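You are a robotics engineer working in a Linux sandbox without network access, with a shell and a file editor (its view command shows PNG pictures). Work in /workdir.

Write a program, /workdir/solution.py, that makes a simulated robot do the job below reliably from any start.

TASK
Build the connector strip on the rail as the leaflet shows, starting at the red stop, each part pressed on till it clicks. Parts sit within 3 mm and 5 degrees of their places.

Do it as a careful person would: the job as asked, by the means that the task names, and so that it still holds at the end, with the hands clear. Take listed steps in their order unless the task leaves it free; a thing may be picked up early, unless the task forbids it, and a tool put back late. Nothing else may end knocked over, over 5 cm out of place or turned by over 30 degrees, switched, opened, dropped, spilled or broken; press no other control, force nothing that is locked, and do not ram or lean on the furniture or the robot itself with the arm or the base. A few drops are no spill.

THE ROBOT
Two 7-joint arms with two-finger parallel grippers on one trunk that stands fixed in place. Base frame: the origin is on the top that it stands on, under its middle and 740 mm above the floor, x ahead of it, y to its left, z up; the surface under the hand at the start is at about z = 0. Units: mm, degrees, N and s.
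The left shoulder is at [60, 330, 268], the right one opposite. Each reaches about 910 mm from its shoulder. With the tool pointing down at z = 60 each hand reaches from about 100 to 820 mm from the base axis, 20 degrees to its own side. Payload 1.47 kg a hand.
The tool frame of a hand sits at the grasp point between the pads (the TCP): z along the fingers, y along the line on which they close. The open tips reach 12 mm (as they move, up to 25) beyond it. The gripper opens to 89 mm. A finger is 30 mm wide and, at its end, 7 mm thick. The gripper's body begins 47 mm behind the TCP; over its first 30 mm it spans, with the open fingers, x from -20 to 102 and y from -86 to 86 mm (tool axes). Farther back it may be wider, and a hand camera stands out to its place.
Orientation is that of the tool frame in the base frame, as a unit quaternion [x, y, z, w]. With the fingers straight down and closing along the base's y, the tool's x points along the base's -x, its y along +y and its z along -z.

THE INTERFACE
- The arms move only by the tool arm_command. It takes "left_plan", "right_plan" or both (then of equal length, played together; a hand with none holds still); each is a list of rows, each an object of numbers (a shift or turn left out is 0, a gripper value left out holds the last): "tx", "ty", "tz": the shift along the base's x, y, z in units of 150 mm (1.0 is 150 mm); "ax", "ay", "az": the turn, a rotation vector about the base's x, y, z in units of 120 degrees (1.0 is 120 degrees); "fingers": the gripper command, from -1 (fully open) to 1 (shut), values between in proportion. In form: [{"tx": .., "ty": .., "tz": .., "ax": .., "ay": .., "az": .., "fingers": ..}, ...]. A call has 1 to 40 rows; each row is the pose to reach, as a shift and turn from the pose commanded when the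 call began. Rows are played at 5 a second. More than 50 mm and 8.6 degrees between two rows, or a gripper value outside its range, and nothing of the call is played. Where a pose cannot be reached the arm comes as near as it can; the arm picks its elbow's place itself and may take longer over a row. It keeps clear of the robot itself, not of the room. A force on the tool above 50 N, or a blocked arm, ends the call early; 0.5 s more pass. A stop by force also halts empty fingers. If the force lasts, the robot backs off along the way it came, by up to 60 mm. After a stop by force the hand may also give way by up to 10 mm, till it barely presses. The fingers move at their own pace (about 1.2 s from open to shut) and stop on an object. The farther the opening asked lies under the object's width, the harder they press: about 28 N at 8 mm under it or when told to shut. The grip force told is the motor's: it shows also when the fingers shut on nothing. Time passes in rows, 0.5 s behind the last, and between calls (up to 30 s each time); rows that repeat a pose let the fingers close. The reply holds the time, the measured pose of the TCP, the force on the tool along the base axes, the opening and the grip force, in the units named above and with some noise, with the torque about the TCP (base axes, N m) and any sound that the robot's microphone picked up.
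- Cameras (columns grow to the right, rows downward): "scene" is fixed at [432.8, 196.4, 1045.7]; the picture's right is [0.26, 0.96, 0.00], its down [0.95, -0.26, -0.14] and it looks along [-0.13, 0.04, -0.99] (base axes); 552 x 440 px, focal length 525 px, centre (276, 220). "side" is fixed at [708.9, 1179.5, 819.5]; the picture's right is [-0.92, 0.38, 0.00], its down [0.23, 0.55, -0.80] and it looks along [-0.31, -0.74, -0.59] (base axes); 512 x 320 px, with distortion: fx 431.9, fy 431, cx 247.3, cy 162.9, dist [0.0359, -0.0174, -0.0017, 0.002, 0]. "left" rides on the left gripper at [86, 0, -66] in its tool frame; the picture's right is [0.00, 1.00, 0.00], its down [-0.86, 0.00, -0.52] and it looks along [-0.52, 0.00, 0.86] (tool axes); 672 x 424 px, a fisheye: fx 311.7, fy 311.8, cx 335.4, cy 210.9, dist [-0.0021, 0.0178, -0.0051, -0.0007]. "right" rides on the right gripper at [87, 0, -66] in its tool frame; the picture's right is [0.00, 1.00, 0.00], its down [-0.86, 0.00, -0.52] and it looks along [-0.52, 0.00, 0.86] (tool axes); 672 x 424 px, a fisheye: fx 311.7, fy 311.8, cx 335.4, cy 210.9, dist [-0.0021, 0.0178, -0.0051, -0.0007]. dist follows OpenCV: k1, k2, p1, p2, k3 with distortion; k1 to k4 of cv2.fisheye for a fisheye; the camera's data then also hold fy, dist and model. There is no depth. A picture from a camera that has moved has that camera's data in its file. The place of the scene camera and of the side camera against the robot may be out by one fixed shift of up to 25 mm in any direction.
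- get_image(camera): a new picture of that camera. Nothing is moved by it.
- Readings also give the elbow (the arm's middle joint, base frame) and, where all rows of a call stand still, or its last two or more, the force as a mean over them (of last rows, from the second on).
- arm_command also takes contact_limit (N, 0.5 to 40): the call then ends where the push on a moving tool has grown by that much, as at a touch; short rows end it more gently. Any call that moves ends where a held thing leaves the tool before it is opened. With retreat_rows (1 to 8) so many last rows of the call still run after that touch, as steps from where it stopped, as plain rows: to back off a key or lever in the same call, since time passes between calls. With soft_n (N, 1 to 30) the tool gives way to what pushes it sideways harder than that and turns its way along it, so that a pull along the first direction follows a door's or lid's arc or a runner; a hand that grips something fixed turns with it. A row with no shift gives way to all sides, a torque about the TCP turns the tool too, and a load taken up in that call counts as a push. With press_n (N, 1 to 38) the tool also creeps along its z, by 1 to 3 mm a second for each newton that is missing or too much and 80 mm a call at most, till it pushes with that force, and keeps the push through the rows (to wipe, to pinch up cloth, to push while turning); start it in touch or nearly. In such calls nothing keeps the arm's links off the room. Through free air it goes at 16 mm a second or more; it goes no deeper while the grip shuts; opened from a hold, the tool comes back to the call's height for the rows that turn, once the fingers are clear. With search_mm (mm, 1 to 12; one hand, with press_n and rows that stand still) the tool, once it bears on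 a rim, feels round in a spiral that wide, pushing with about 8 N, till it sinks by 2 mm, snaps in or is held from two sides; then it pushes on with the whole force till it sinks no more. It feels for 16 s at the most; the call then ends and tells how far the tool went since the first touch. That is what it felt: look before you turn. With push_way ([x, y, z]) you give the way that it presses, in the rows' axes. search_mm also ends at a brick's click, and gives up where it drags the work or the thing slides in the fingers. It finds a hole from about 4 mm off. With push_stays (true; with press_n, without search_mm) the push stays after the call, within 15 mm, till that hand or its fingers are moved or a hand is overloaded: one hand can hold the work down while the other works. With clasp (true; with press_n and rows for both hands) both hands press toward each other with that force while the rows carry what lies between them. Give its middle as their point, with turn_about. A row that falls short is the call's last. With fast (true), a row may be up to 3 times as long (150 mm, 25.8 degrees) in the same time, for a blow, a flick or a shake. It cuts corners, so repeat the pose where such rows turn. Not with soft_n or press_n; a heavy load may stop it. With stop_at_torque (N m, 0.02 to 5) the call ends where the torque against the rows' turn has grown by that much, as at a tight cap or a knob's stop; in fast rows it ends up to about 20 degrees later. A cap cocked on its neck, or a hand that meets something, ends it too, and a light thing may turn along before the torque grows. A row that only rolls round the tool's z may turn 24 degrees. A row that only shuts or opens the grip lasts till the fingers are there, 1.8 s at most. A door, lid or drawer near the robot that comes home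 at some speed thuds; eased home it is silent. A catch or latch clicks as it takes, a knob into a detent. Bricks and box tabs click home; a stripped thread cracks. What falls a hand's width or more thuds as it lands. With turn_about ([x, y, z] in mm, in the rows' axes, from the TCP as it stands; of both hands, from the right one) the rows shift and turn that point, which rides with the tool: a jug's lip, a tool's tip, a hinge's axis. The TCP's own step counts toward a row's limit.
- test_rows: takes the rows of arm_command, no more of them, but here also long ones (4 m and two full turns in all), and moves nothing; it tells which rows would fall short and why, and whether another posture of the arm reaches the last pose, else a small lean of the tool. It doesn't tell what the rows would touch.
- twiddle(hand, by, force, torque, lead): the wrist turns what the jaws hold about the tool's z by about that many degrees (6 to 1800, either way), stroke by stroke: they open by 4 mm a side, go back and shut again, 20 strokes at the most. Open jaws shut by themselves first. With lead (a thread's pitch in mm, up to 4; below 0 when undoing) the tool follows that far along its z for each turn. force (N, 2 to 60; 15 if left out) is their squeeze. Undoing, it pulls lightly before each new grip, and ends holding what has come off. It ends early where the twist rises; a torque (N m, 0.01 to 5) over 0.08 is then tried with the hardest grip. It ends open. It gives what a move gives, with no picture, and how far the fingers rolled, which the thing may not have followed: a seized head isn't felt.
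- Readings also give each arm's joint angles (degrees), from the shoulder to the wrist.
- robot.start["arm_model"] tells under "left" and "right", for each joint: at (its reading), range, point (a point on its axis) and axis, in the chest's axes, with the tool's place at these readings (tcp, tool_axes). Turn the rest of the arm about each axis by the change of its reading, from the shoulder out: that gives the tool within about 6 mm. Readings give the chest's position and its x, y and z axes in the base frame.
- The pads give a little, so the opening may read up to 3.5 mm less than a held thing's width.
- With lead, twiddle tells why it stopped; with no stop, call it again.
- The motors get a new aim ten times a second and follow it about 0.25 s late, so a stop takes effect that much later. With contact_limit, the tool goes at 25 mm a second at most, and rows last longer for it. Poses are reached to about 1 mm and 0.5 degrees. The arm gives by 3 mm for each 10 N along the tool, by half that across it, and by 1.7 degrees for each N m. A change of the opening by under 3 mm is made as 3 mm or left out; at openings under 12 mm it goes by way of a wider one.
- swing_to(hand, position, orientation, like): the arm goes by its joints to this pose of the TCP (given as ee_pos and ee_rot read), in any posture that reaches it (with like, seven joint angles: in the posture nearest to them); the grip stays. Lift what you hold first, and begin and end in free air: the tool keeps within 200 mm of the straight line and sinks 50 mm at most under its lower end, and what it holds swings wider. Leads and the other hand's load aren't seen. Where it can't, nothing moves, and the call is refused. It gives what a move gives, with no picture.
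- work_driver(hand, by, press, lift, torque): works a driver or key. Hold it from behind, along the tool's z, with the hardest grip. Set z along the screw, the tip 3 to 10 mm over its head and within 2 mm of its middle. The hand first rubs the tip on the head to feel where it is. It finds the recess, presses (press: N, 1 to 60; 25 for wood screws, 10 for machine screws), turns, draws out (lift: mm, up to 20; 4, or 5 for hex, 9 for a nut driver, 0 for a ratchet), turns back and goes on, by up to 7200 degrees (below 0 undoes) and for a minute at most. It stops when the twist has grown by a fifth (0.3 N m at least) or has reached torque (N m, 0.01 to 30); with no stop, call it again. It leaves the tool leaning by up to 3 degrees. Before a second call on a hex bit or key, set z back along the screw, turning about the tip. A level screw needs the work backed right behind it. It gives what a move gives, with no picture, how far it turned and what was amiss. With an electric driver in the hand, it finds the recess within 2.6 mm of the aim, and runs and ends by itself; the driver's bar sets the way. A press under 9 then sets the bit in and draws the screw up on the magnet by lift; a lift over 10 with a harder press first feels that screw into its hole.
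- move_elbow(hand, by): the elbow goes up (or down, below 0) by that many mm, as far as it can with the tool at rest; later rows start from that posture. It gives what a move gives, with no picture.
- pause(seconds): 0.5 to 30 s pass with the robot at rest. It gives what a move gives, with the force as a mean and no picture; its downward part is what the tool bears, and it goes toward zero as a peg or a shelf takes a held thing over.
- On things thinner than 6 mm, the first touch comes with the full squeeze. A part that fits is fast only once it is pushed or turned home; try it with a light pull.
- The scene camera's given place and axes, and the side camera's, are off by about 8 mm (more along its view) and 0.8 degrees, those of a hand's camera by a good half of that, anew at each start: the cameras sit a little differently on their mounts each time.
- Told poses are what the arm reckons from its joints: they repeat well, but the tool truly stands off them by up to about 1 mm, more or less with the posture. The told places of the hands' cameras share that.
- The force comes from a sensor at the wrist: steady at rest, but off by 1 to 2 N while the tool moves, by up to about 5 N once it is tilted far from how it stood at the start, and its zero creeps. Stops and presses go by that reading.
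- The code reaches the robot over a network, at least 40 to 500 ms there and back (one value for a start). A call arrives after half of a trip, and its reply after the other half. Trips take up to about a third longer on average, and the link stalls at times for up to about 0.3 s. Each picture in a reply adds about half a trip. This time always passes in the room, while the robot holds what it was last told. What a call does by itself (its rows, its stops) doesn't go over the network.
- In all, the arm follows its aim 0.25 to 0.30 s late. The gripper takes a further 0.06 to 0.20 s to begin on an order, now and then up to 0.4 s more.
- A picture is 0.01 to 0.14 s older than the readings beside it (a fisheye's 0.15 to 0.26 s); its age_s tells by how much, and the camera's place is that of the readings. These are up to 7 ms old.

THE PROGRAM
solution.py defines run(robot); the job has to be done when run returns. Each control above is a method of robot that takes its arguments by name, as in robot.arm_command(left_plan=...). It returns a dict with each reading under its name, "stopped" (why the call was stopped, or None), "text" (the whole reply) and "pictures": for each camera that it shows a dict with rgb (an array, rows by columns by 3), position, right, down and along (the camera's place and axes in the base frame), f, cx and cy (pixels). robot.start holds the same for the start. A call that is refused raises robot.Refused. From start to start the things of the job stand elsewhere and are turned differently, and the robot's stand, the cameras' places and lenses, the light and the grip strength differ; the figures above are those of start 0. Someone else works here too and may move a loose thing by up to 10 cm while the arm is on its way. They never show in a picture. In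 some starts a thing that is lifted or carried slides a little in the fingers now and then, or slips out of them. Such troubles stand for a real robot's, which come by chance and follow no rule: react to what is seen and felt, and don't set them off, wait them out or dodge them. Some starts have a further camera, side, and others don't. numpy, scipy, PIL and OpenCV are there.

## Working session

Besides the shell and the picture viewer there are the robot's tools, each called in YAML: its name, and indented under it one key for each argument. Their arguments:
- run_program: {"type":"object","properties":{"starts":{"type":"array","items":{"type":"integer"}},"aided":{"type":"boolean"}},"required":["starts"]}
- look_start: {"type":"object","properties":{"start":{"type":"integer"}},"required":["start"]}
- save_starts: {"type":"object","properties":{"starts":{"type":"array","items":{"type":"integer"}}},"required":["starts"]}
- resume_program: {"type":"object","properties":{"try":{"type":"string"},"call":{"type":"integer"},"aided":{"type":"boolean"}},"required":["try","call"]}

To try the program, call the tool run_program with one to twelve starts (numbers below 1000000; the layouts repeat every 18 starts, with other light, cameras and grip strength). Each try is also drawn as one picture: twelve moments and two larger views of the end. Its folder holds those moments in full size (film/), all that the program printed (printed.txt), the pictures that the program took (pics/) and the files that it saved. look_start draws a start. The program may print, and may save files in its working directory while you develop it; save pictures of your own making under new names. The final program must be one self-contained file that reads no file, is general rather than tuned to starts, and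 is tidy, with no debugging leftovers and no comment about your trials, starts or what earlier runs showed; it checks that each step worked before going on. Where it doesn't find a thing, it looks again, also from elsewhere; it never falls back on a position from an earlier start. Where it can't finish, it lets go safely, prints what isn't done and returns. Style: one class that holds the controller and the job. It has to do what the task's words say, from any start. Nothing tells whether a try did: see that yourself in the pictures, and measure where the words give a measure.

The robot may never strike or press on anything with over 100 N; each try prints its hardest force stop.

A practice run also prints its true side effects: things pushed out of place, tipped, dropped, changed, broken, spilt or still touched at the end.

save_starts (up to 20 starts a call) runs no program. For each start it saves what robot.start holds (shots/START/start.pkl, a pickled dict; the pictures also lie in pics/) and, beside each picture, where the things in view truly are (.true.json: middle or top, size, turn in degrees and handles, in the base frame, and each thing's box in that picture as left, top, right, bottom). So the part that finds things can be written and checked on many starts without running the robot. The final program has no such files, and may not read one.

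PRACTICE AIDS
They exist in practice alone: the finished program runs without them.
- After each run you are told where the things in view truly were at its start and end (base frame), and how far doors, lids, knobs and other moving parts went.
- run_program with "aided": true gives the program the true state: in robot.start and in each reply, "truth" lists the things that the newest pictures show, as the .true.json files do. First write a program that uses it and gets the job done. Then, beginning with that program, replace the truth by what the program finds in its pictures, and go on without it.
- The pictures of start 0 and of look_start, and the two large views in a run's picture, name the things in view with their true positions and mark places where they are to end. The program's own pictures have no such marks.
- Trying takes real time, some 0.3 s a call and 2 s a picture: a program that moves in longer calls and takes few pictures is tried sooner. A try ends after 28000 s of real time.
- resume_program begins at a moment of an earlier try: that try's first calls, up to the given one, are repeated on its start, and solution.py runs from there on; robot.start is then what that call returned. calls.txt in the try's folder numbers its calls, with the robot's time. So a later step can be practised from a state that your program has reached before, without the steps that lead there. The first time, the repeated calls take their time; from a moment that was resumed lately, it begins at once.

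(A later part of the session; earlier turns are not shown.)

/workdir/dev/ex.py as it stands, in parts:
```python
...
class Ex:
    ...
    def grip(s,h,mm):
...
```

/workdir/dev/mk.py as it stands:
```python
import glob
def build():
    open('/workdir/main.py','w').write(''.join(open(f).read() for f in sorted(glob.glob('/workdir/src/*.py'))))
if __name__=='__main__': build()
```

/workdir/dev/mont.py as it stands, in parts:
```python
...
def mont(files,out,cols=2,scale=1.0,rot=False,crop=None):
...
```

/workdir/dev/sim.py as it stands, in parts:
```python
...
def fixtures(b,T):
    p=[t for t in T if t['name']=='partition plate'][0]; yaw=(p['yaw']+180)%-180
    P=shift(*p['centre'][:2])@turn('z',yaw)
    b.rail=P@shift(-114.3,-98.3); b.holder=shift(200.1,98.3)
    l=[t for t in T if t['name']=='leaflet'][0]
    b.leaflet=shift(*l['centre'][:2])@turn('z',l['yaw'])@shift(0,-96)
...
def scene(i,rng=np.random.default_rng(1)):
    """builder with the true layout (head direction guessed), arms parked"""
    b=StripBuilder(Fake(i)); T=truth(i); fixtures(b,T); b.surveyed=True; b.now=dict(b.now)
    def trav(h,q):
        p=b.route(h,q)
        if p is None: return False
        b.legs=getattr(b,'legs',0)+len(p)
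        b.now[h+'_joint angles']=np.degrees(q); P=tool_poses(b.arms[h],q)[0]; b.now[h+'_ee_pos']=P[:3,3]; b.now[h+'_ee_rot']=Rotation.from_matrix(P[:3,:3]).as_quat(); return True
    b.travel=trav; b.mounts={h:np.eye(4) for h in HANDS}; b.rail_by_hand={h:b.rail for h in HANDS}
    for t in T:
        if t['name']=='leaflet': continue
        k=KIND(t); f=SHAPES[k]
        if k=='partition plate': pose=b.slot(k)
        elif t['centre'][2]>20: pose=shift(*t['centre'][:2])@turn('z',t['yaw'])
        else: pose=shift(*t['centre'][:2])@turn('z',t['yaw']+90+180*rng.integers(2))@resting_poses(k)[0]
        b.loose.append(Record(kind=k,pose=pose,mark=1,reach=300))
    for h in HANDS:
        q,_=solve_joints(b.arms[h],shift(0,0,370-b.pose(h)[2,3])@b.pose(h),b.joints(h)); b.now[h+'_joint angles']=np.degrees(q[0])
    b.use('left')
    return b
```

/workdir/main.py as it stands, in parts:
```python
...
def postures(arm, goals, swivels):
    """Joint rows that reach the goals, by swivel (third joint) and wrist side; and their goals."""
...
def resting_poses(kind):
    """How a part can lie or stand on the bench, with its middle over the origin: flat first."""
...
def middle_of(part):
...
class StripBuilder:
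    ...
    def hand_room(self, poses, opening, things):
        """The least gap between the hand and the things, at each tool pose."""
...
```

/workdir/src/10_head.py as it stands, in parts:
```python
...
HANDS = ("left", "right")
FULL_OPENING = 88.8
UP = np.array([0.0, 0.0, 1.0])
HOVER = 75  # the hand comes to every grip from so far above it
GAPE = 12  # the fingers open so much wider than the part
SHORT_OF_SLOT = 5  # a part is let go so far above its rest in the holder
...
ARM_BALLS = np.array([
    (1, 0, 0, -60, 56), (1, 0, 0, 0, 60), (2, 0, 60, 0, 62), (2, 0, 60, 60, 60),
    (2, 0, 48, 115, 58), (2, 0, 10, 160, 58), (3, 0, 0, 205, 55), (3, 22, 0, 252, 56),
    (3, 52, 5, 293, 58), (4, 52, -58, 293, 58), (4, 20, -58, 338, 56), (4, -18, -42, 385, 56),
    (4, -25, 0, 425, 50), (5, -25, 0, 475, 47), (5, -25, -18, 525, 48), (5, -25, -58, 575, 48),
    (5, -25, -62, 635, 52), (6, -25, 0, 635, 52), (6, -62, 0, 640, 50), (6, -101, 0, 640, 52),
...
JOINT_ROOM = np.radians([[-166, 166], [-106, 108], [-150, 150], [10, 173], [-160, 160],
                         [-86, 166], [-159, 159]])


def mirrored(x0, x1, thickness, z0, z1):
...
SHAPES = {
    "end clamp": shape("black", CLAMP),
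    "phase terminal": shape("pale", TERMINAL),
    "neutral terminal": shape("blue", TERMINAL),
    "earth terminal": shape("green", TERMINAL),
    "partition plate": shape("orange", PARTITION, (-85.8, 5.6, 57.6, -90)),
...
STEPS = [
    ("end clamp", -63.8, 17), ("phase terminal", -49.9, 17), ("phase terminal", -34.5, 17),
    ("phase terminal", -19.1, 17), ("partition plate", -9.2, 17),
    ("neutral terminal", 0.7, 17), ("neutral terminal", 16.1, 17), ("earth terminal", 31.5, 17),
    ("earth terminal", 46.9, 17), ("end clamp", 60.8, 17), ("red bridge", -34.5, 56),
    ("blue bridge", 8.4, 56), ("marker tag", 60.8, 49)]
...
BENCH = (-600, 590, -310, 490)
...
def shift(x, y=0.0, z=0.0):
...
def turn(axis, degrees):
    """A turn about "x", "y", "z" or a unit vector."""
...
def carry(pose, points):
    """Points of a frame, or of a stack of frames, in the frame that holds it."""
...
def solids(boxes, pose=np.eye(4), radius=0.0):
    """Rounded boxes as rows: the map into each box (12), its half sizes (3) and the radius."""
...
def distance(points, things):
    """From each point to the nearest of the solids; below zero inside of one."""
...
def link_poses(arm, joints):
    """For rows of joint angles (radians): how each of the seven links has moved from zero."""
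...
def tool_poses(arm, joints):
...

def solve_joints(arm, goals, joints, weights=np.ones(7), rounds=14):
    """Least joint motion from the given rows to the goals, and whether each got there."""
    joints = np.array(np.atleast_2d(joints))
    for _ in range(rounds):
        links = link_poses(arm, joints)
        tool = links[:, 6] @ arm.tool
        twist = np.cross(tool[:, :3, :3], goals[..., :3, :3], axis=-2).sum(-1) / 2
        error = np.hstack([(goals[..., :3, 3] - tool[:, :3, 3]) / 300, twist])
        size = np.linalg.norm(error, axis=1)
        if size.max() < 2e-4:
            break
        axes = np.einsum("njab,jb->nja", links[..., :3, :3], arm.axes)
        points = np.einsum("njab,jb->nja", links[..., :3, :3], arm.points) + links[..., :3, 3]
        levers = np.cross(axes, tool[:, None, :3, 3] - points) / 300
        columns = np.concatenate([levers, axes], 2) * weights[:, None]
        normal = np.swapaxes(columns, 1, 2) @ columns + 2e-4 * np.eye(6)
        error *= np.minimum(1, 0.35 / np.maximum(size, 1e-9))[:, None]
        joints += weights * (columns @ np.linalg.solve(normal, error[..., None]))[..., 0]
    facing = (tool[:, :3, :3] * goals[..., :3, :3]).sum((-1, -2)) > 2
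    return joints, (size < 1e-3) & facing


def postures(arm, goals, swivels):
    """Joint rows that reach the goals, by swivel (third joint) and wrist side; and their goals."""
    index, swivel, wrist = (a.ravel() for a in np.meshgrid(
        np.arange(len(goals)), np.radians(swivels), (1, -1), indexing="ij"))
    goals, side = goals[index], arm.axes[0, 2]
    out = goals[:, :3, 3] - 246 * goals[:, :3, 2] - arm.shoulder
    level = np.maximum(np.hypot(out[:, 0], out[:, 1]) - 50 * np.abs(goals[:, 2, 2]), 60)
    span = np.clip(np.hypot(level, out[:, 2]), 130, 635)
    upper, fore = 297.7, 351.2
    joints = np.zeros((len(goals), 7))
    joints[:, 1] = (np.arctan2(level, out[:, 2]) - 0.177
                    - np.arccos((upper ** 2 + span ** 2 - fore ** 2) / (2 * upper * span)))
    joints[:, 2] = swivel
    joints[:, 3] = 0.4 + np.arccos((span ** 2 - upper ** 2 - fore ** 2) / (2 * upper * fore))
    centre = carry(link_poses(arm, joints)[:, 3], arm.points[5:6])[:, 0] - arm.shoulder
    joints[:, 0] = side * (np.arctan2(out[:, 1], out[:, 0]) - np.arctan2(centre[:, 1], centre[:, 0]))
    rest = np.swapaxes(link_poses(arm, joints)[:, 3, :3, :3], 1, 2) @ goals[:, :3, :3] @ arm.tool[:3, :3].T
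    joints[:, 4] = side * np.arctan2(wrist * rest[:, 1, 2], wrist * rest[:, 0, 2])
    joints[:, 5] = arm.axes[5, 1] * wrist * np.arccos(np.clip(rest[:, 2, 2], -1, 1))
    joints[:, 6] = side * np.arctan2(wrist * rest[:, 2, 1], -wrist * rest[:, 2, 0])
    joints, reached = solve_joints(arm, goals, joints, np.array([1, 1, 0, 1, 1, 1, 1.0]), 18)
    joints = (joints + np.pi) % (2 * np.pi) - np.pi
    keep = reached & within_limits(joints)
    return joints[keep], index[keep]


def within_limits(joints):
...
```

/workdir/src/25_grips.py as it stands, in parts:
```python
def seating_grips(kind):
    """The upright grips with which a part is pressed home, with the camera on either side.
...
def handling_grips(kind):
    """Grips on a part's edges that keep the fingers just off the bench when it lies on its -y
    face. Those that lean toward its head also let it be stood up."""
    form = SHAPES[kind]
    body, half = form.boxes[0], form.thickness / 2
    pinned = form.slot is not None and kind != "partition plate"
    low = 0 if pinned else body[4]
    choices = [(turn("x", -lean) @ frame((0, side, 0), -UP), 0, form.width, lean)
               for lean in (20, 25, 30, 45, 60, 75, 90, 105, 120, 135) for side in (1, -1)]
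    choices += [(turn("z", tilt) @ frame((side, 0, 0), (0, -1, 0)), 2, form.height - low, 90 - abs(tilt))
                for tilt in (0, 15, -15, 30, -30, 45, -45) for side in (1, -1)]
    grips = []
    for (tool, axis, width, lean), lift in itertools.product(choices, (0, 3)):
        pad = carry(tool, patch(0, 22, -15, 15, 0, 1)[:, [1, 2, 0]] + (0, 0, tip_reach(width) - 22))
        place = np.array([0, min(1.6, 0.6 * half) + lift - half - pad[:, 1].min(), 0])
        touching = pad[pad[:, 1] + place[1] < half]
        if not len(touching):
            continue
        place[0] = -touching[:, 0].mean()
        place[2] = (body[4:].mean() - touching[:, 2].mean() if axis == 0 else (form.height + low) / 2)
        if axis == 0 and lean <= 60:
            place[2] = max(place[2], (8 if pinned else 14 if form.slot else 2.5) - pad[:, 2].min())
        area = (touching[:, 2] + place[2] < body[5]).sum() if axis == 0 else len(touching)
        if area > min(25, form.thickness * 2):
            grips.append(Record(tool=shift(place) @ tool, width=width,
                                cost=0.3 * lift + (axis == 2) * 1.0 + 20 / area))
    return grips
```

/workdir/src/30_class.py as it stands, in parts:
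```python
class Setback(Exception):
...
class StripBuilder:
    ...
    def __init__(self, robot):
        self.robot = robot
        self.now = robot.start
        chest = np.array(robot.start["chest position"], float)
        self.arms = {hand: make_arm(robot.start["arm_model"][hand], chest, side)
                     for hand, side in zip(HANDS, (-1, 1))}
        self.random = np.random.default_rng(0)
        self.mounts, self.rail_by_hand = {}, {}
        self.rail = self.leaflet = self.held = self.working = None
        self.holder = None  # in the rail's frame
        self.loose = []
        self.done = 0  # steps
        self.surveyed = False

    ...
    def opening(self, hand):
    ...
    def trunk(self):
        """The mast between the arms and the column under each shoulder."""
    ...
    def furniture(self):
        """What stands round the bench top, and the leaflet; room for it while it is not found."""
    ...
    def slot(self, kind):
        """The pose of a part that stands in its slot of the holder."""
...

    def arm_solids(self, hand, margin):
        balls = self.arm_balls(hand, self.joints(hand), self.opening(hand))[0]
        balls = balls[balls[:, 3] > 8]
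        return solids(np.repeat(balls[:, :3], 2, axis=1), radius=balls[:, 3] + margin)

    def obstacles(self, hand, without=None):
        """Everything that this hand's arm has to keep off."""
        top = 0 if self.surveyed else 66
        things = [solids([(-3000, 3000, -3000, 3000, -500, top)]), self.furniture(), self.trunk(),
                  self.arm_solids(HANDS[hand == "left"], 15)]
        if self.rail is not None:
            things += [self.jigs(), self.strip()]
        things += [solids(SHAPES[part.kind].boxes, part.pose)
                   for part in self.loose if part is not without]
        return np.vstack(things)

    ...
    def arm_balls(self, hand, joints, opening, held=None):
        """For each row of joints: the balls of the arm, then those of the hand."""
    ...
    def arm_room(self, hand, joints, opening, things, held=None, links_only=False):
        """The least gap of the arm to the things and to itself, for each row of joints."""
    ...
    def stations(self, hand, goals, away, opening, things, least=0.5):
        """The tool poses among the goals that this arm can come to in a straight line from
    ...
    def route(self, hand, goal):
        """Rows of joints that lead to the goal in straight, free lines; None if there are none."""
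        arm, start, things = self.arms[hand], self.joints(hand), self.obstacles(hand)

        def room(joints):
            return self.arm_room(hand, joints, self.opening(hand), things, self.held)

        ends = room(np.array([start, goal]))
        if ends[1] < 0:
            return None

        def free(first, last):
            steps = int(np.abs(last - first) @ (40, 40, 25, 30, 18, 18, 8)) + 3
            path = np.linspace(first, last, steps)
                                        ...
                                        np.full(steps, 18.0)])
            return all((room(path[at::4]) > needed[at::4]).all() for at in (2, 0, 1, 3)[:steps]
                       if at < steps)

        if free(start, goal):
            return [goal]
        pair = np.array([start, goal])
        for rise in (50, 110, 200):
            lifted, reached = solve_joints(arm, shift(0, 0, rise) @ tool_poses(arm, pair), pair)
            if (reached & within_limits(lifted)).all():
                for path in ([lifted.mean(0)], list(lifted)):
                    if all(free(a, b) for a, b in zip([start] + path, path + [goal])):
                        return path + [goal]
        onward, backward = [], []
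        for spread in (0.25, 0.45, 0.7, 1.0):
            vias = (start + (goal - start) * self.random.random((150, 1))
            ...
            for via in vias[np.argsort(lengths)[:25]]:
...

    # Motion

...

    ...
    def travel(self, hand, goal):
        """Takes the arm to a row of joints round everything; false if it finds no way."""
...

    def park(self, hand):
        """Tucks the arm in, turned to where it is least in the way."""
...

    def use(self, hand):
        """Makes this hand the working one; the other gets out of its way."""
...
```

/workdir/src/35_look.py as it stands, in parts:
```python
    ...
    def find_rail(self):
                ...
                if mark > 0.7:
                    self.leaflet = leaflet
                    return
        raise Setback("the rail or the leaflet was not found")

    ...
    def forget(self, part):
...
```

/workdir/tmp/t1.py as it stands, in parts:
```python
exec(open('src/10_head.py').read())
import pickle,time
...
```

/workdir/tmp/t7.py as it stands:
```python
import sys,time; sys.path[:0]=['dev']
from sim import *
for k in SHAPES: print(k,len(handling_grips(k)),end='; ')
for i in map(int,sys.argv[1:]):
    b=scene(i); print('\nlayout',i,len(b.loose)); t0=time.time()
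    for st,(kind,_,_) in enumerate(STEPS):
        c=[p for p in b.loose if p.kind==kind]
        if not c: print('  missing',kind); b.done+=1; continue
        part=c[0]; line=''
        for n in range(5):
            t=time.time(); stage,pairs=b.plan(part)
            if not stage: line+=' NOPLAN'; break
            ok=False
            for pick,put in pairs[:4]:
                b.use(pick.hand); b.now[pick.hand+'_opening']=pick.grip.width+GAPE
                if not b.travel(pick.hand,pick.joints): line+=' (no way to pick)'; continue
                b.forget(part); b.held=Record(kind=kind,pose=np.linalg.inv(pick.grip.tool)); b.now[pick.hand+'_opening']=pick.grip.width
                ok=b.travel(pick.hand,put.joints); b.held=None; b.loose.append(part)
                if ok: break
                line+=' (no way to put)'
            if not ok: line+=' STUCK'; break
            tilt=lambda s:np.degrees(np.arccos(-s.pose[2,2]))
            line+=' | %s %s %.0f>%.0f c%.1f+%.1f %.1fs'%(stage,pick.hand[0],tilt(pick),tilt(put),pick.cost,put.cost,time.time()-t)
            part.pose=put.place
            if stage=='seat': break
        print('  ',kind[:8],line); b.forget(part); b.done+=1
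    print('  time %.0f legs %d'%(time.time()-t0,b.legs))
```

```bash
cd /workdir && python - <<'E'
p='src/10_head.py'; s=open(p).read()
old=s[s.index("def solve_joints"):s.index("def postures")]
new='''def solve_joints(arm, goals, joints, weights=np.ones(7), rounds=14):
    """Least joint motion from the given rows to the goals, and whether each got there."""
    joints = np.array(np.atleast_2d(joints))
    goals = np.broadcast_to(goals, (len(joints), 4, 4))
    reached, rows = np.zeros(len(joints), bool), np.arange(len(joints))
    for _ in range(rounds):
        links = link_poses(arm, joints[rows])
        tool, goal = links[:, 6] @ arm.tool, goals[rows]
        twist = np.cross(tool[:, :3, :3], goal[:, :3, :3], axis=-2).sum(-1) / 2
        error = np.hstack([(goal[:, :3, 3] - tool[:, :3, 3]) / 300, twist])
        size = np.linalg.norm(error, axis=1)
        reached[rows] = (size < 1e-3) & ((tool[:, :3, :3] * goal[:, :3, :3]).sum((1, 2)) > 2)
        rows, links, tool, error, size = (a[size > 2e-4] for a in (rows, links, tool, error, size))
        if not len(rows):
            break
        axes = np.einsum("njab,jb->nja", links[..., :3, :3], arm.axes)
        points = np.einsum("njab,jb->nja", links[..., :3, :3], arm.points) + links[..., :3, 3]
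        levers = np.cross(axes, tool[:, None, :3, 3] - points) / 300
        columns = np.concatenate([levers, axes], 2) * weights[:, None]
        normal = np.swapaxes(columns, 1, 2) @ columns + 2e-4 * np.eye(6)
        error *= np.minimum(1, 0.35 / size)[:, None]
        joints[rows] += weights * (columns @ np.linalg.solve(normal, error[..., None]))[..., 0]
    return joints, reached


'''
s=s.replace(old,new)
s=s.replace("""    joints, reached = solve_joints(arm, goals, joints, np.array([1, 1, 0, 1, 1, 1, 1.0]), 18)
    joints = (joints + np.pi) % (2 * np.pi) - np.pi
    keep = reached & within_limits(joints)
    return joints[keep], index[keep]
""","""    keep = (np.linalg.norm(out, axis=1) < 740) & (joints[:, 5] > JOINT_ROOM[5, 0] - 0.4)
    joints, reached = solve_joints(arm, goals[keep], joints[keep], np.array([1, 1, 0, 1, 1, 1, 1.0]))
    joints = (joints + np.pi) % (2 * np.pi) - np.pi
    reached &= within_limits(joints)
    return joints[reached], index[keep][reached]
""")
open(p,'w').write(s)

p='src/30_class.py'; s=open(p).read()
s=s.replace("self.mounts, self.rail_by_hand = {}, {}","self.mounts, self.rail_by_hand, self.parking = {}, {}, {}")
s=s.replace("        self.loose = []\n","        self.loose, self.good_places = [], []\n")
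s=s.replace('''    def arm_solids(self, hand, margin):
        balls = self.arm_balls(hand, self.joints(hand), self.opening(hand))[0]
''','''    def arm_solids(self, hand, margin, joints=None):
        joints = self.joints(hand) if joints is None else joints
        balls = self.arm_balls(hand, joints, self.opening(hand))[0]
''')
s=s.replace('''    def obstacles(self, hand, without=None):
        """Everything that this hand's arm has to keep off."""
        top = 0 if self.surveyed else 66
        things = [solids([(-3000, 3000, -3000, 3000, -500, top)]), self.furniture(), self.trunk(),
                  self.arm_solids(HANDS[hand == "left"], 15)]
''','''    def obstacles(self, hand, without=None, at_once=False):
        """Everything that this hand's arm has to keep off, now or once the other is parked."""
        top, other = 0 if self.surveyed else 66, HANDS[hand == "left"]
        things = [solids([(-3000, 3000, -3000, 3000, -500, top)]), self.furniture(), self.trunk(),
                  self.arm_solids(other, 15, None if at_once else self.parking[other][0])]
''')
s=s.replace("self.joints(hand), self.obstacles(hand)\n","self.joints(hand), self.obstacles(hand, at_once=True)\n")
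s=s.replace('''        onward, backward = [], []
''','''        for lean, bend in ((-30, 112), (-50, 131), (-15, 60)):
            tucked = pair.copy()
            tucked[:, 1:6] = np.radians([lean, 0, bend, 0, 180 - bend - lean])
            for path in ([tucked[0]], [tucked[1]], list(tucked)):
                if all(free(a, b) for a, b in zip([start] + path, path + [goal])):
                    return path + [goal]
        onward, backward = [], []
''')
old=s[s.index("    def park(self"):s.index("    def use(self")]
new='''    def choose_parking(self):
        """Ranks the postures in which each arm is least in the way of the other."""
        rows = np.radians([(heading, lean, 0, bend, 0, 180 - bend - lean, 0)
                           for heading in range(-150, 151, 15)
                           for lean, bend in ((-50, 131), (-30, 112), (-10, 100), (10, 85))])
        things = np.vstack([self.furniture(), self.trunk()])
        for hand, other in zip(HANDS, HANDS[::-1]):
            room = self.arm_room(hand, rows, FULL_OPENING, things)
            balls = self.arm_balls(hand, rows, FULL_OPENING)[:, 3:len(ARM_BALLS) + 1, :3]
            spots = [self.arms[other].shoulder, *carry(self.rail, [(0, 80, 250), (0, 0, 450)])]
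            apart = sum(np.linalg.norm(balls - spot, axis=2).min(1) for spot in spots)
            self.parking[hand] = rows[np.argsort(10 * np.maximum(0, 66 - room) - apart)[:12]]

    def park(self, hand):
        """Takes the arm out of the way; a posture that there is no way to is struck off."""
        while np.abs(self.parking[hand][0] - self.joints(hand))[:6].max() > 0.15:
            if self.travel(hand, np.r_[self.parking[hand][0, :6], np.clip(self.joints(hand)[6], -2, 2)]):
                return
            if len(self.parking[hand]) == 1:
                raise Setback(f"the {hand} arm cannot get out of the way")
            self.parking[hand] = self.parking[hand][1:]

'''
s=s.replace(old,new)
open(p,'w').write(s)

p='src/35_look.py'; s=open(p).read()
s=s.replace("""                    self.leaflet = leaflet
                    return
""","""                    self.leaflet = leaflet
                    return self.choose_parking()
""")
open(p,'w').write(s)

p='src/25_grips.py'; s=open(p).read()
s=s.replace("""            grips.append(Record(tool=shift(place) @ tool, width=width,
""","""            stands = axis == 0 and lean < 90 and not lift and tool[1, 0] > 0
            grips.append(Record(tool=shift(place) @ tool, width=width, stands=stands,
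""")
open(p,'w').write(s)

p='dev/sim.py'; s=open(p).read()
s=s.replace("b.holder=shift(200.1,98.3)","b.holder=shift(201.5,95.5)").replace("P@shift(-114.3,-98.3)","P@shift(-115.7,-95.5)")
s=s.replace("    b.use('left')\n","    b.choose_parking(); b.use('left')\n")
open(p,'w').write(s)
E
cat > src/40_grasp.py <<'E'

    # Choosing grips and places

    def holds(self, hand, poses, grips, without, spare=0.0):
        """Stations for every grip on a part at every pose, each marked with both."""
        things, found = self.obstacles(hand, without), []
        for width in {grip.width for grip in grips}:
            pairs = [(pose, grip) for pose in poses for grip in grips if grip.width == width]
            goals = [shift(UP * spare) @ pose @ grip.tool for pose, grip in pairs]
            for station in self.stations(hand, goals, UP * HOVER, width + GAPE, things):
                station.place, station.grip = pairs[station.index]
                station.spare = spare
                station.cost += station.grip.cost
                found.append(station)
        return found

    def free_places(self, part, rest, near, count):
        """Poses for a part that rests in a given way at clear spots of the bench: those that
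        have served before, then new ones, mostly near a given spot."""
        known = [place for way, place in self.good_places if way == round(rest[2, 2])][-8:]
        spots = near + self.random.normal(0, 190, (count * 15, 3))
        places = known + [shift(x, y) @ turn("z", self.random.uniform(0, 360)) for x, y, _ in spots]
        spots = np.array(places)[:, :3, 3]
        left, right, front, back = BENCH
        local = carry(np.linalg.inv(self.rail), spots)[:, :2]
        clear = ((local > (left + 130, front + 100)) & (local < (right - 130, back))).all(1)
        things = self.obstacles(self.working, part)[1:]
        clear &= np.minimum(distance(spots + UP * 5, things), distance(spots + UP * 90, things)) > 58
        return [place @ rest for place, free in zip(places, clear) if free][:count]

    def hand_cost(self, hand, before):
        return 1.5 * (hand != before) + 1.5 * (hand not in self.mounts)

    def transfers(self, part, picks, targets, spare):
        """For each pick the best put with its hand and grip at one of the targets, cheapest
        first. A target is a pose with the cost of the rest of the way and the hand for it."""
        found = []
        for hand in HANDS:
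            own = sorted((pick for pick in picks if pick.hand == hand), key=lambda pick: pick.cost)
            grips = list({id(pick.grip): pick.grip for pick in own}.values())[:12]
            puts = self.holds(hand, [target.pose for target in targets], grips, part, spare)
            for put in puts:
                put.target = next(target for target in targets if target.pose is put.place)
                put.cost += put.target.cost + self.hand_cost(put.target.hand or hand, hand)
            for pick in own:
                options = [Record(pick=pick, put=put, cost=pick.cost + put.cost
                                  + 0.5 * np.abs(pick.joints - put.joints).max()
                                  + np.linalg.norm(pick.pose[:3, 3] - put.pose[:3, 3]) / 350)
                           for put in puts if put.grip is pick.grip]
                found += sorted(options, key=lambda option: option.cost)[:1]
        return sorted(found, key=lambda option: option.cost)

    def plan(self, part):
        """The ways to bring a part nearer to its seat, best first: straight there if it stands,
        else stood up on the bench or in the holder, else laid where that can be done."""
        kind, twin = part.kind, turn("z", 180)
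        upright, handling = seating_grips(kind), handling_grips(kind)
        standing = [grip for grip in handling if grip.stands]
        seat = self.seat(self.done)
        near = (2 * seat[:3, 3] + part.pose[:3, 3]) / 3
        picks = [pick for hand in HANDS
                 for pick in self.holds(hand, [part.pose, part.pose @ twin], upright + handling, None)]

        def from_here(targets, spare, grips):
            usable = [pick for pick in picks if any(pick.grip is grip for grip in grips)]
            options = self.transfers(part, usable, targets, spare)
            return sorted(options, key=lambda option: option.cost
                          + self.hand_cost(option.pick.hand, self.working))

        def by_way_of(poses, grips, targets, spare):
            """Those of the poses from which a target can be reached, as targets themselves."""
            onward = [pick for hand in HANDS for pick in self.holds(hand, poses, grips, part)]
            best = {}
            for option in self.transfers(part, onward, targets, spare):
                best.setdefault(id(option.pick.place), Record(
                    pose=option.pick.place, cost=option.cost, hand=option.pick.hand, then=option.put.target))
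            return list(best.values())[:20]

        home = [Record(pose=seat, cost=0.0, hand=None, then=None)]
        options = from_here(home, 0.0, upright)
        spare = SHORT_OF_SLOT if SHAPES[kind].slot else 0.0
        for count in (25, 70, 200) if picks else ():
            if options:
                break
            poses = [self.slot(kind)] if spare else self.free_places(part, np.eye(4), near, count)
            stands = by_way_of(poses, upright, home, 0.0)
            stands += [Record(**{**vars(stand), "pose": stand.pose @ twin}) for stand in stands]
            options = from_here(stands, spare, handling + upright)
            if not options and stands:
                poses = self.free_places(part, resting_poses(kind)[0], near, 2 * count)
                options = from_here(by_way_of(poses, standing, stands, spare), 0.0, handling)
        return options
E
python - <<'E'
p='/workdir/tmp/t7.py'
open(p,'w').write('''import sys,time; sys.path[:0]=['dev']
from sim import *
tilt=lambda s:np.degrees(np.arccos(np.clip(-s.pose[2,2],-1,1)))
for i in map(int,sys.argv[1:]):
    b=scene(i); print('layout',i,len(b.loose)); t0=time.time(); N=0
    for st,(kind,_,_) in enumerate(STEPS):
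        c=[p for p in b.loose if p.kind==kind]
        if not c: print('  missing',kind); b.done+=1; continue
        part=c[0]; line=str(part.pose[:2,3].round())
        for n in range(5):
            t=time.time(); opts=b.plan(part); dt=time.time()-t
            if not opts: line+=' NOPLAN'; break
            ok=False
            for o in opts[:4]:
                pick,put=o.pick,o.put
                b.use(pick.hand); b.now[pick.hand+'_opening']=pick.grip.width+GAPE
                if not b.travel(pick.hand,pick.joints): line+=' (no way to pick)'; continue
                b.forget(part); b.held=Record(kind=kind,pose=np.linalg.inv(pick.grip.tool)); b.now[pick.hand+'_opening']=pick.grip.width
                ok=b.travel(pick.hand,put.joints); b.held=None; b.loose.append(part)
                if ok: break
                line+=' (no way to put)'
            if not ok: line+=' STUCK'; break
            stage='seat' if put.target.then is None else 'stand' if put.target.then.then is None else 'lay'; N+=1
            b.remember(put.target)
            line+=' | %s %s %.0f>%.0f c%.1f %.0f+%.0fs'%(stage,pick.hand[0],tilt(pick),tilt(put),o.cost,dt,time.time()-t-dt)
            part.pose=put.place
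            if stage=='seat': break
        print('  ',kind[:5],line,flush=True); b.forget(part); b.done+=1
    print('  time %.0f legs %d picks %d'%(time.time()-t0,b.legs,N))
''')
p='/workdir/src/40_grasp.py'; s=open(p).read()
s=s.replace('''    def hand_cost(self''','''    def remember(self, target):
        """Notes the places on a target's way to the seat, to be tried first next time."""
        while target.then is not None:
            if target.level is not None and all(target.level is not place for _, place in self.good_places):
                self.good_places.append((round(target.pose[2, 2]), target.level))
            target = target.then

    def hand_cost(self''')
s=s.replace("""        return [place @ rest for place, free in zip(places, clear) if free][:count]
""","""        return [Record(level=place, pose=place @ rest) for place, free in zip(places, clear) if free][:count]
""")
s=s.replace('''        def by_way_of(poses, grips, targets, spare):
            """Those of the poses from which a target can be reached, as targets themselves."""
            onward = [pick for hand in HANDS for pick in self.holds(hand, poses, grips, part)]
            best = {}
            for option in self.transfers(part, onward, targets, spare):
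                best.setdefault(id(option.pick.place), Record(
                    pose=option.pick.place, cost=option.cost, hand=option.pick.hand, then=option.put.target))
            return list(best.values())[:20]
''','''        def by_way_of(places, grips, targets, spare):
            """Those of the places from which a target can be reached, as targets themselves."""
            poses = [place.pose for place in places]
            onward = [pick for hand in HANDS for pick in self.holds(hand, poses, grips, part)]
            useful = []
            for option in self.transfers(part, onward, targets, spare):
                place = next(place for place in places if place.pose is option.pick.place)
                if not hasattr(place, "then"):
                    place.cost, place.hand, place.then = option.cost, option.pick.hand, option.put.target
                    useful.append(place)
            return useful[:20]
''')
s=s.replace("""            poses = [self.slot(kind)] if spare else self.free_places(part, np.eye(4), near, count)
            stands = by_way_of(poses, upright, home, 0.0)
""","""            places = ([Record(level=None, pose=self.slot(kind))] if spare
                      else self.free_places(part, np.eye(4), near, count))
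            stands = by_way_of(places, upright, home, 0.0)
""")
s=s.replace("""                poses = self.free_places(part, resting_poses(kind)[0], near, 2 * count)
                options = from_here(by_way_of(poses, standing""","""                places = self.free_places(part, resting_poses(kind)[0], near, 2 * count)
                options = from_here(by_way_of(places, standing""")
open(p,'w').write(s)
E
python dev/mk.py; export OMP_NUM_THREADS=1; (timeout 570 python tmp/t7.py 0 10 > tmp/o0.txt 2>&1 &) ; timeout 570 python tmp/t7.py 1 5; sleep 5; cat tmp/o0.txt
```

```text
layout 1 13
   end c [ 376. -149.] | stand r 15>75 c10.9 1+8s | seat r 0>0 c4.4 0+0s
   phase [337. 131.] | lay r 0>0 c11.2 3+0s | stand r 60>30 c8.1 1+0s | seat r 0>0 c4.3 0+0s
   phase [272.  24.] (no way to pick) | stand r 30>60 c9.6 1+2s (no way to pick) | seat r 0>0 c4.3 0+2s
   phase [167. 249.] | stand r 60>30 c7.9 1+0s | seat r 0>0 c3.6 0+0s
   parti [ 293. -215.] (no way to pick) | seat r 0>0 c4.6 0+2s
   neutr [ 104. -423.] | stand r 65>25 c10.4 1+0s (no way to pick) | seat r 0>0 c4.0 0+2s
   neutr [80.  7.] NOPLAN
   earth [199. 160.] (no way to pick) (no way to pick) | stand l 15>75 c11.2 1+5s | seat l 0>0 c5.6 0+0s
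   earth [ 388. -459.] | lay r 30>30 c10.9 2+14s (no way to pick) (no way to pick) (no way to pick) | stand l 30>60 c9.5 1+5s | seat l 0>0 c3.4 0+0s
   end c [ 314. -104.] (no way to put) | stand r 15>75 c8.2 0+2s | seat l 0>0 c1.8 0+1s
layout 0 13
   end c [526. 450.] | stand l 30>60 c9.0 1+0s | seat l 0>0 c4.0 0+0s
   phase [318. 396.] | stand l 30>60 c8.1 1+0s | seat l 0>0 c4.1 0+0s
   phase [107. 265.] | stand r 60>30 c10.4 1+1s | seat r 0>0 c4.3 0+0s
   phase [404. 306.] | stand l 60>30 c6.9 1+1s | seat l 0>0 c4.2 0+0s
   parti [267.  65.] | seat r 0>0 c1.9 0+0s
   neutr [248. 367.] | lay r 30>30 c12.2 3+0s | stand l 30>60 c7.2 1+1s | seat l 0>0 c4.7 0+0s
   neutr [467. 536.] | stand l 30>60 c8.0 0+0s | seat l 0>0 c4.9 0+0s
   earth [457. 213.] | stand r 15>75 c12.1 0+1s | seat l 0>0 c4.9 0+1s
   earth [ 52. 128.] | lay r 0>0 c10.3 2+0s | stand r 30>60 c8.3 1+0s | seat r 0>0 c3.1 0+0s
   end c [388. 114.] (no way to put) | stand l 15>75 c11.9 1+1s | seat l 0>0 c5.8 0+0s
   red b [342. 172.] | lay r 15>15 c11.1 1+0s | stand r 60>30 c8.0 0+0s | seat r 0>0 c3.0 0+0s
   blue  [297.  -1.] | lay r 0>0 c15.4 1+0s | stand l 60>30 c8.8 0+0s | seat l 0>0 c4.6 0+0s
   marke [  96. -165.] | lay l 45>45 c16.1 1+0s (no way to pick) STUCK
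  time 26 legs 113 picks 28
layout 10 13
   end c [313.  52.] | stand r 30>60 c7.3 1+0s | seat r 0>0 c4.0 0+0s
   phase [496. 302.] | stand l 30>60 c8.5 1+5s | seat l 0>0 c6.0 0+0s
   phase [238. 300.] | stand l 15>75 c16.9 1+0s | seat l 0>0 c6.3 0+0s
   phase [288. 376.] | stand r 30>60 c7.7 1+0s | seat r 0>0 c3.9 0+0s
   parti [197.  -6.] | seat r 0>0 c2.3 0+0s
   neutr [400. 121.] | lay r 15>15 c10.1 2+0s | stand r 60>30 c6.3 1+0s | seat r 0>0 c2.1 0+0s
   neutr [279.  37.] | stand l 30>60 c7.9 1+0s | seat r 0>0 c1.9 0+0s
   earth [423. 220.] | stand l 30>60 c7.6 1+0s | seat r 0>0 c2.0 1+0s
   earth [-80. 107.] | lay r 15>15 c13.2 2+0s | stand r 30>60 c9.2 1+0s | seat r 0>0 c3.6 0+0s
   end c [  5. 167.] (no way to put) | lay r 0>0 c13.4 2+2s | stand l 30>60 c8.6 1+0s | seat r 0>0 c2.1 0+0s
   red b [106. 164.] | lay r 15>15 c14.4 1+0s | stand r 60>30 c11.1 0+0s | seat r 0>0 c3.5 0+0s
   blue  [350. 180.] | lay r 0>0 c13.5 2+0s | lay r 0>0 c12.6 1+0s | stand l 60>30 c10.4 0+0s | seat l 0>0 c4.7 0+0s
   marke [126.  38.] NOPLAN
  time 29 legs 101 picks 29Traceback (most recent call last):
  File "/workdir/tmp/t7.py", line 16, in <module>
    b.use(pick.hand); b.now[pick.hand+'_opening']=pick.grip.width+GAPE
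    ~~~~~^^^^^^^^^^^
  File "/workdir/main.py", line 1038, in use
    self.park(HANDS[hand == "left"])
    ~~~~~~~~~^^^^^^^^^^^^^^^^^^^^^^^
  File "/workdir/main.py", line 1032, in park
    raise Setback(f"the {hand} arm cannot get out of the way")
main.Setback: the left arm cannot get out of the way
```

```bash
cd /workdir && cat > tmp/t12.py <<'E'
import sys,time; sys.path[:0]=['dev']
from sim import *
tilt=lambda G:np.degrees(np.arccos(np.clip(-G[2,2],-1,1)))
b=scene(int(sys.argv[1])); spot=np.array([float(sys.argv[2]),float(sys.argv[3]),8])
part=min(b.loose,key=lambda p:np.linalg.norm(middle_of(p)-spot)); print(part.kind,middle_of(part),part.pose[:3,2])
b.loose=[part]
for pose in (part.pose,part.pose@turn('z',180)):
  for g in handling_grips(part.kind):
    G=pose@g.tool; op=g.width+GAPE
    if G[2,2]>0: continue
    th=b.obstacles('left'); hr=b.hand_room(np.array([shift(0,0,z)@G for z in(0,8,20,37,75)]),op,th)
    if hr.min()<-3: continue
    line='z%s x%s %s'%(G[:3,2].round(1),G[:3,0].round(1),hr.round())
    for h in HANDS:
        th=b.obstacles(h); Q,_=postures(b.arms[h],G[None],(0,-35,35,-70,70))
        if len(Q):
            q2,ok=solve_joints(b.arms[h],shift(0,0,75)@G,Q)
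            line+=' %s %s %s'%(h[0],b.arm_room(h,Q,op,th,links_only=True).round(),(b.arm_room(h,q2,op,th,links_only=True)*ok*within_limits(q2)).round())
    print(line)
E
python tmp/t12.py 1 105 3; python tmp/t12.py 10 126 38
```

```text
neutral terminal [105.    3.    7.5] [ 0.98 -0.17  0.  ]
z[-0.9  0.2 -0.5] x[-0.5  0.1  0.9] [-0.  6. 10. 11.  3.] l [15. 15. 15. 15.] [53. 62. 34. 30.] r [15. 15. 15. 15. 15.] [56. 65. 51. 21. 32.]
z[-0.9  0.2 -0.5] x[-0.5  0.1  0.9] [ 3.  6. 12.  8.  3.] l [18. 18. 18. 18.] [53. 63. 35. 30.] r [18. 18. 18. 18. 18.] [56. 65. 52. 24. 32.]
z[-0.3  0.  -1. ] x[ 1.  -0.2 -0.3] [ 4.  6. 11.  9.  3.] l [28. 28. 28. 28. 28. 28. 28.] [65. 65. 63. 65. 62. 63. 54.] r [28. 28. 28. 28. 28. 28. 28. 28.] [65. 65. 64. 64. 65. 62. 62. 56.]
z[-0.3  0.  -1. ] x[ 1.  -0.2 -0.3] [ 6.  6. 12.  9.  2.] l [29. 29. 29. 29. 29. 29. 29.] [65. 65. 63. 65. 63. 63. 54.] r [29. 29. 29. 29. 29. 29. 29. 29.] [65. 65. 64. 64. 65. 59. 60. 56.]
marker tag [136.   49.    5.5] [-0.67 -0.74  0.  ]
z[ 0.  0. -1.] x[0.7 0.7 0. ] [-0.  5. 13. 21. 30.] l [24. 24. 24. 24. 10. 24. 24. 24. 24.] [63. 62.  0. 62.  0. 60. 60. 59. 59.] r [24. 24. 24. 24. 24. 15. 24.  3.] [66. 66. 66. 62.  0.  0. 64. 25.]
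z[ 0.  0. -1.] x[0.7 0.7 0. ] [-0.  7. 16. 23. 31.] l [26. 26. 26. 26. 12. 26. 26. 26. -8.] [63. 62.  0. 62.  0. 60. 62. 59. 12.] r [26. 26. 26. 26. 26. 17. 26.  4.] [66. 66. 66. 63.  0.  0. 64. 26.]
z[-0.2 -0.2 -1. ] x[ 0.6  0.7 -0.3] [ 3.  6. 13. 28. 30.] l [47. 55. 54. 55. 32. 55. 55. -4. -4.] [62. 66. 61. 66. 51. 60. 64. 21. 21.] r [ 55.  55.  55.  -1. -24.  45.  43.] [66. 66. 66. 38. -8. 41. 46.]
z[-0.2 -0.2 -1. ] x[ 0.6  0.7 -0.3] [ 6.  7. 16. 32. 27.] l [48. 54. 54. 54. 33. 54. 54. -3. -3.] [62. 66. 61. 66. 52. 59. 59. 24. 24.] r [ 54.  54.  54.   5. -22.  49.  43.] [66. 66. 66. 46. -6. 46. 47.]
z[-0.3 -0.4 -0.9] x[ 0.6  0.6 -0.5] [-3.  5. 16. 32. 26.] l [ 35.  34.  15.  64.  35. -16.] [38. 51. 27. 66. 41.  5.] r [ 63.  62.  62. -11.  36.  27.] [65. 64. 64.  6. 34.  0.]
z[-0.3 -0.4 -0.9] x[-0.6 -0.6  0.5] [ 2.  6. 12. 24. 27.] l [ 36.  64.  35.  64.  16.  63.  34.  39. -16.] [37. 66. 49. 66. 26. 66. 39. 56.  2.] r [47. 61. 35. 27.] [52. 64. 33.  0.]
z[-0.3 -0.4 -0.9] x[-0.6 -0.6  0.5] [ 4.  6. 14. 26. 26.] l [ 35.  65.  34.  64.  15.  64.  35.  49. -16.] [38. 66. 51. 66. 27. 66. 41. 57.  5.] r [47. 62. 36. 27.] [52. 64. 34.  0.]
z[-0.5 -0.5 -0.7] x[-0.5 -0.5  0.7] [ 2.  6. 13. 29. 28.] l [ 41.  58.  41.  58.  18.  58.  41. -12.] [ 28.  65.  29.  64.  14.  64.  35. -21.] r [56. 20.] [60. 36.]
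z[-0.5 -0.5 -0.7] x[-0.5 -0.5  0.7] [ 5.  6. 16. 32. 28.] l [ 40.  61.  40.  59.  17.  59.  39. -13.] [ 29.  65.  30.  64.  15.  65.  36. -19.] r [56. 21.] [60. 38.]
z[-0. -0. -1.] x[ 0.7 -0.7  0. ] [-0. -0. -0. 10. 19.] l [30. 30. 30. 17. 30. 30. 30. 30.] [63. 62. 62.  0. 59. 59. 56. 56.] r [30. 30. 30. 30. 30. 30. 13. 30. 10.] [66. 66. 62. 66. 62.  0. 29. 64. 33.]
z[-0. -0. -1.] x[-0.7  0.7  0. ] [-0. -0. -0. 10. 19.] l [30. 30. 30. 30. 17. 30. 30.] [63. 62.  0.  0.  0. 59. 59.] r [30. 30. 30. 30. 30. 30. 13. 30.] [66. 66. 62. 66. 62.  0. 29. 64.]
z[-0.2  0.2 -1. ] x[ 0.7 -0.6 -0.3] [-3. -0.  0. 14. 26.] l [50. 50. 50. 50. 13. 50. 50.] [65. 65. 65. 55. 37. 56. 54.] r [50. 50. 50. 50. 50. 51. 16. 47. 51.] [66. 65. 65. 64. 66.  0. 40. 30. 56.]
z[-0.2  0.2 -1. ] x[ 0.7 -0.6 -0.3] [-0. -0.  2. 17. 25.] l [50. 50. 50. 50. 17. 50. 50.] [65. 65. 65. 54. 42. 56. 55.] r [50. 50. 50. 50. 50. 50. 18. 50. 50.] [66. 65. 65. 64. 66.  0. 43. 49. 56.]
z[-0.2  0.2 -1. ] x[-0.7  0.6  0.3] [-3. -0.  0. 14. 26.] l [50. 13. 50. 50.] [63. 37.  0. 54.] r [50. 50. 50. 50. 50. 50. 16. 47.] [66. 65. 65. 64. 66.  0. 40. 30.]
z[-0.2  0.2 -1. ] x[-0.7  0.6  0.3] [-0. -0.  2. 17. 25.] l [50. 17. 50.] [64. 42. 55.] r [50. 50. 50. 50. 50. 50. 18. 50.] [66. 65. 65. 64. 66.  0. 43. 49.]
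z[-0.4  0.3 -0.9] x[ 0.6 -0.6 -0.5] [-2. -0. -0. 13. 28.] l [65. 65. 65. 59. 60. 41.] [66. 66. 66. 63. 63. 45.] r [ 66.  62.  66.  60.  66.  60.  63. -10.  64. -12.] [ 66.  64.  66.  64.  66.  64.  35.   0. -85. -34.]
z[-0.4  0.3 -0.9] x[ 0.6 -0.6 -0.5] [-1. -0. -0. 16. 28.] l [66. 65. 65. 61. 61. 42.] [66. 66. 66. 64. 63. 46.] r [66. 62. 66. 60. 66. 60. 64. -7. 62. 62.] [66. 65. 66. 64. 66. 64. -4.  0. 65. 65.]
z[-0.4  0.3 -0.9] x[-0.6  0.6  0.5] [-2. -0. -0. 13. 28.] l [55. 60. 41.] [59. 63. 45.] r [ 66.  62.  66.  60.  66.  60.  63. -10.  63. -13.] [ 66.  64.  66.  64.  66.  64.  33.   0. -84. -35.]
z[-0.4  0.3 -0.9] x[-0.6  0.6  0.5] [-1. -0. -0. 16. 28.] l [55. 61. 42.] [59. 63. 46.] r [66. 62. 66. 60. 66. 60. 64. -7. 62. 62.] [66. 65. 66. 64. 66. 64. -4.  0. 65. 65.]
z[-0.5  0.5 -0.7] x[-0.5  0.5  0.7] [-2. -0. -0. 13. 29.] l [37. 62.  5. 47. 31.] [ 0. 65.  0. 50.  0.] r [ 65.  42.  65.  42.  65.  17.  60.  18. -38.] [ 66.  63.  66.  61.  66.  47.  64.  45. -38.]
z[-0.5  0.5 -0.7] x[-0.5  0.5  0.7] [-1. -0. -0. 16. 29.] l [38. 62. 47. 31.] [ 0. 65. 51.  0.] r [ 65.  44.  65.  43.  65.  18.  61.  24. -37.] [66. 63. 66. 61. 66. 48. 65. 48. -0.]
```

```bash
cd /workdir && python - <<'E'
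p='src/30_class.py'; s=open(p).read()
old=s[s.index("        for lean, bend in ((-30, 112), (-50, 131), (-15, 60)):"):s.index("    # Motion")]
new='''        path = self.explore(start, goal, free, lambda rows: rows[
            (room(rows) > 22) & (tool_poses(arm, rows)[:, 2, 3] < 650)])
        legs = []
        while path is not None and len(path) > 1:
            path = path[next(at for at in range(len(path) - 1, 0, -1)
                             if at == 1 or free(path[0], path[at])):]
            legs.append(path[0])
        return legs or None

    def explore(self, start, goal, free, clear):
        """Grows a tree of free lines from each end till the two meet; the way along them."""
        trees = [[[start]], [[goal]]]
        for attempt in range(400):
            own, other = trees if attempt % 2 else trees[::-1]
            aim = self.random.uniform(*JOINT_ROOM.T)
            branch = min(own, key=lambda branch: np.abs(branch[-1] - aim) @ JOINT_SWEEP)
            steps = branch[-1] + (aim - branch[-1]) * self.random.uniform(0, 0.6, (12, 7))
            step = next((row for row in clear(steps)[:3] if free(branch[-1], row)), None)
            if step is not None:
                own.append(branch + [step])
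                for meeting in sorted(other, key=lambda branch: np.abs(branch[-1] - step) @ JOINT_SWEEP)[:2]:
                    if free(step, meeting[-1]):
                        way = own[-1] + meeting[::-1]
                        return way if attempt % 2 else way[::-1]
        return None

'''
s=s.replace(old,new)
s=s.replace("steps = int(np.abs(last - first) @ (40, 40, 25, 30, 18, 18, 8)) + 3","steps = int(np.abs(last - first) @ JOINT_SWEEP) + 3")
s=s.replace("""            return all((room(path[at::4]) > needed[at::4]).all() for at in (2, 0, 1, 3)[:steps]
                       if at < steps)
""","""            order = np.argsort(np.arange(steps) * 0.618 % 1)
            return all((room(path[rows]) > needed[rows]).all()
                       for rows in np.split(order, [10, 50]) if len(rows))
""")
s=s.replace("""        for rise in (50, 110, 200):
            lifted, reached = solve_joints(arm, shift(0, 0, rise) @ tool_poses(arm, pair), pair)
            if (reached & within_limits(lifted)).all():
                for path in ([lifted.mean(0)], list(lifted)):
                    if all(free(a, b) for a, b in zip([start] + path, path + [goal])):
                        return path + [goal]
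""","""        for rise in (50, 110, 200):
            lifted, reached = solve_joints(arm, shift(0, 0, rise) @ tool_poses(arm, pair), pair)
            lifted = np.where((reached & within_limits(lifted))[:, None], lifted, pair)
            for path in ([lifted.mean(0)], [lifted[0]], [lifted[1]], list(lifted)):
                if all(free(a, b) for a, b in zip([start] + path, path + [goal])):
                    return path + [goal]
""")
open(p,'w').write(s)
p='src/10_head.py'; s=open(p).read()
s=s.replace("""                         [-86, 166], [-159, 159]])
""","""                         [-86, 166], [-159, 159]])
JOINT_SWEEP = np.array([40, 40, 25, 30, 18, 18, 8])  # checks for each radian of a joint's turn
""")
open(p,'w').write(s)
E
python dev/mk.py; cat > tmp/t13.py <<'E'
import sys,time; sys.path[:0]=['dev']
from sim import *
b=scene(10); part=[p for p in b.loose if p.kind=='marker tag'][0]; b.loose=[part]; b.done=12
print({h:np.degrees(b.parking[h][0]) for h in HANDS})
o=b.holds
def holds(h,poses,grips,w,sp=0):
    r=o(h,poses,grips,w,sp); print(h,len(poses),len(grips),'->',len(r)); return r
b.holds=holds
print(len(b.plan(part)))
for g in handling_grips('marker tag'):
    if g.stands: print(g.tool[:3,3],g.tool[:3,2])
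E
python tmp/t13.py | head -40
```

```text
{'left': array([-150.,   10.,    0.,   85.,    0.,   85.,    0.]), 'right': array([-150.,   10.,    0.,   85.,    0.,   85.,    0.])}
left 2 68 -> 2
right 2 68 -> 2
left 1 0 -> 0
right 1 0 -> 0
left 1 2 -> 2
right 1 2 -> 0
left 1 2 -> 2
right 1 0 -> 0
left 2 2 -> 0
right 2 2 -> 0
left 50 6 -> 153
right 50 6 -> 83
left 2 6 -> 4
right 2 6 -> 4
left 20 2 -> 30
right 20 2 -> 24
4
[ 0.   18.63 36.31] [ 0.   -0.34 -0.94]
[ 0.   20.12 36.7 ] [ 0.   -0.42 -0.91]
[ 0.   21.43 36.87] [ 0.   -0.5  -0.87]
[ 0.   24.15 36.05] [ 0.   -0.71 -0.71]
[ 0.   24.97 33.33] [ 0.   -0.87 -0.5 ]
[ 0.   23.81 23.25] [ 0.   -0.97 -0.26]
```

```bash
cd /workdir && ls shots/*/pics/*side.png | tr '\n' ' '; python -c "
import sys; sys.path[:0]=['dev']
from mont import mont
import glob
mont([f for i in (0,10,5,1,2,3,13,14) for f in glob.glob('shots/%d/pics/*side.png'%i)][:6],'tmp/a.png',3,0.9)"
```

```text
shots/0/pics/000_side.png shots/1/pics/000_side.png shots/10/pics/000_side.png shots/1001/pics/000_side.png shots/11/pics/000_side.png shots/12/pics/000_side.png shots/13/pics/000_side.png shots/14/pics/000_side.png shots/15/pics/000_side.png shots/16/pics/000_side.png shots/17/pics/000_side.png shots/18/pics/000_side.png shots/19/pics/000_side.png shots/2/pics/000_side.png shots/20/pics/000_side.png shots/3/pics/000_side.png shots/37/pics/000_side.png shots/4/pics/000_side.png shots/5/pics/000_side.png shots/55/pics/000_side.png shots/6/pics/000_side.png shots/7/pics/000_side.png shots/8/pics/000_side.png shots/9/pics/000_side.png 
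```

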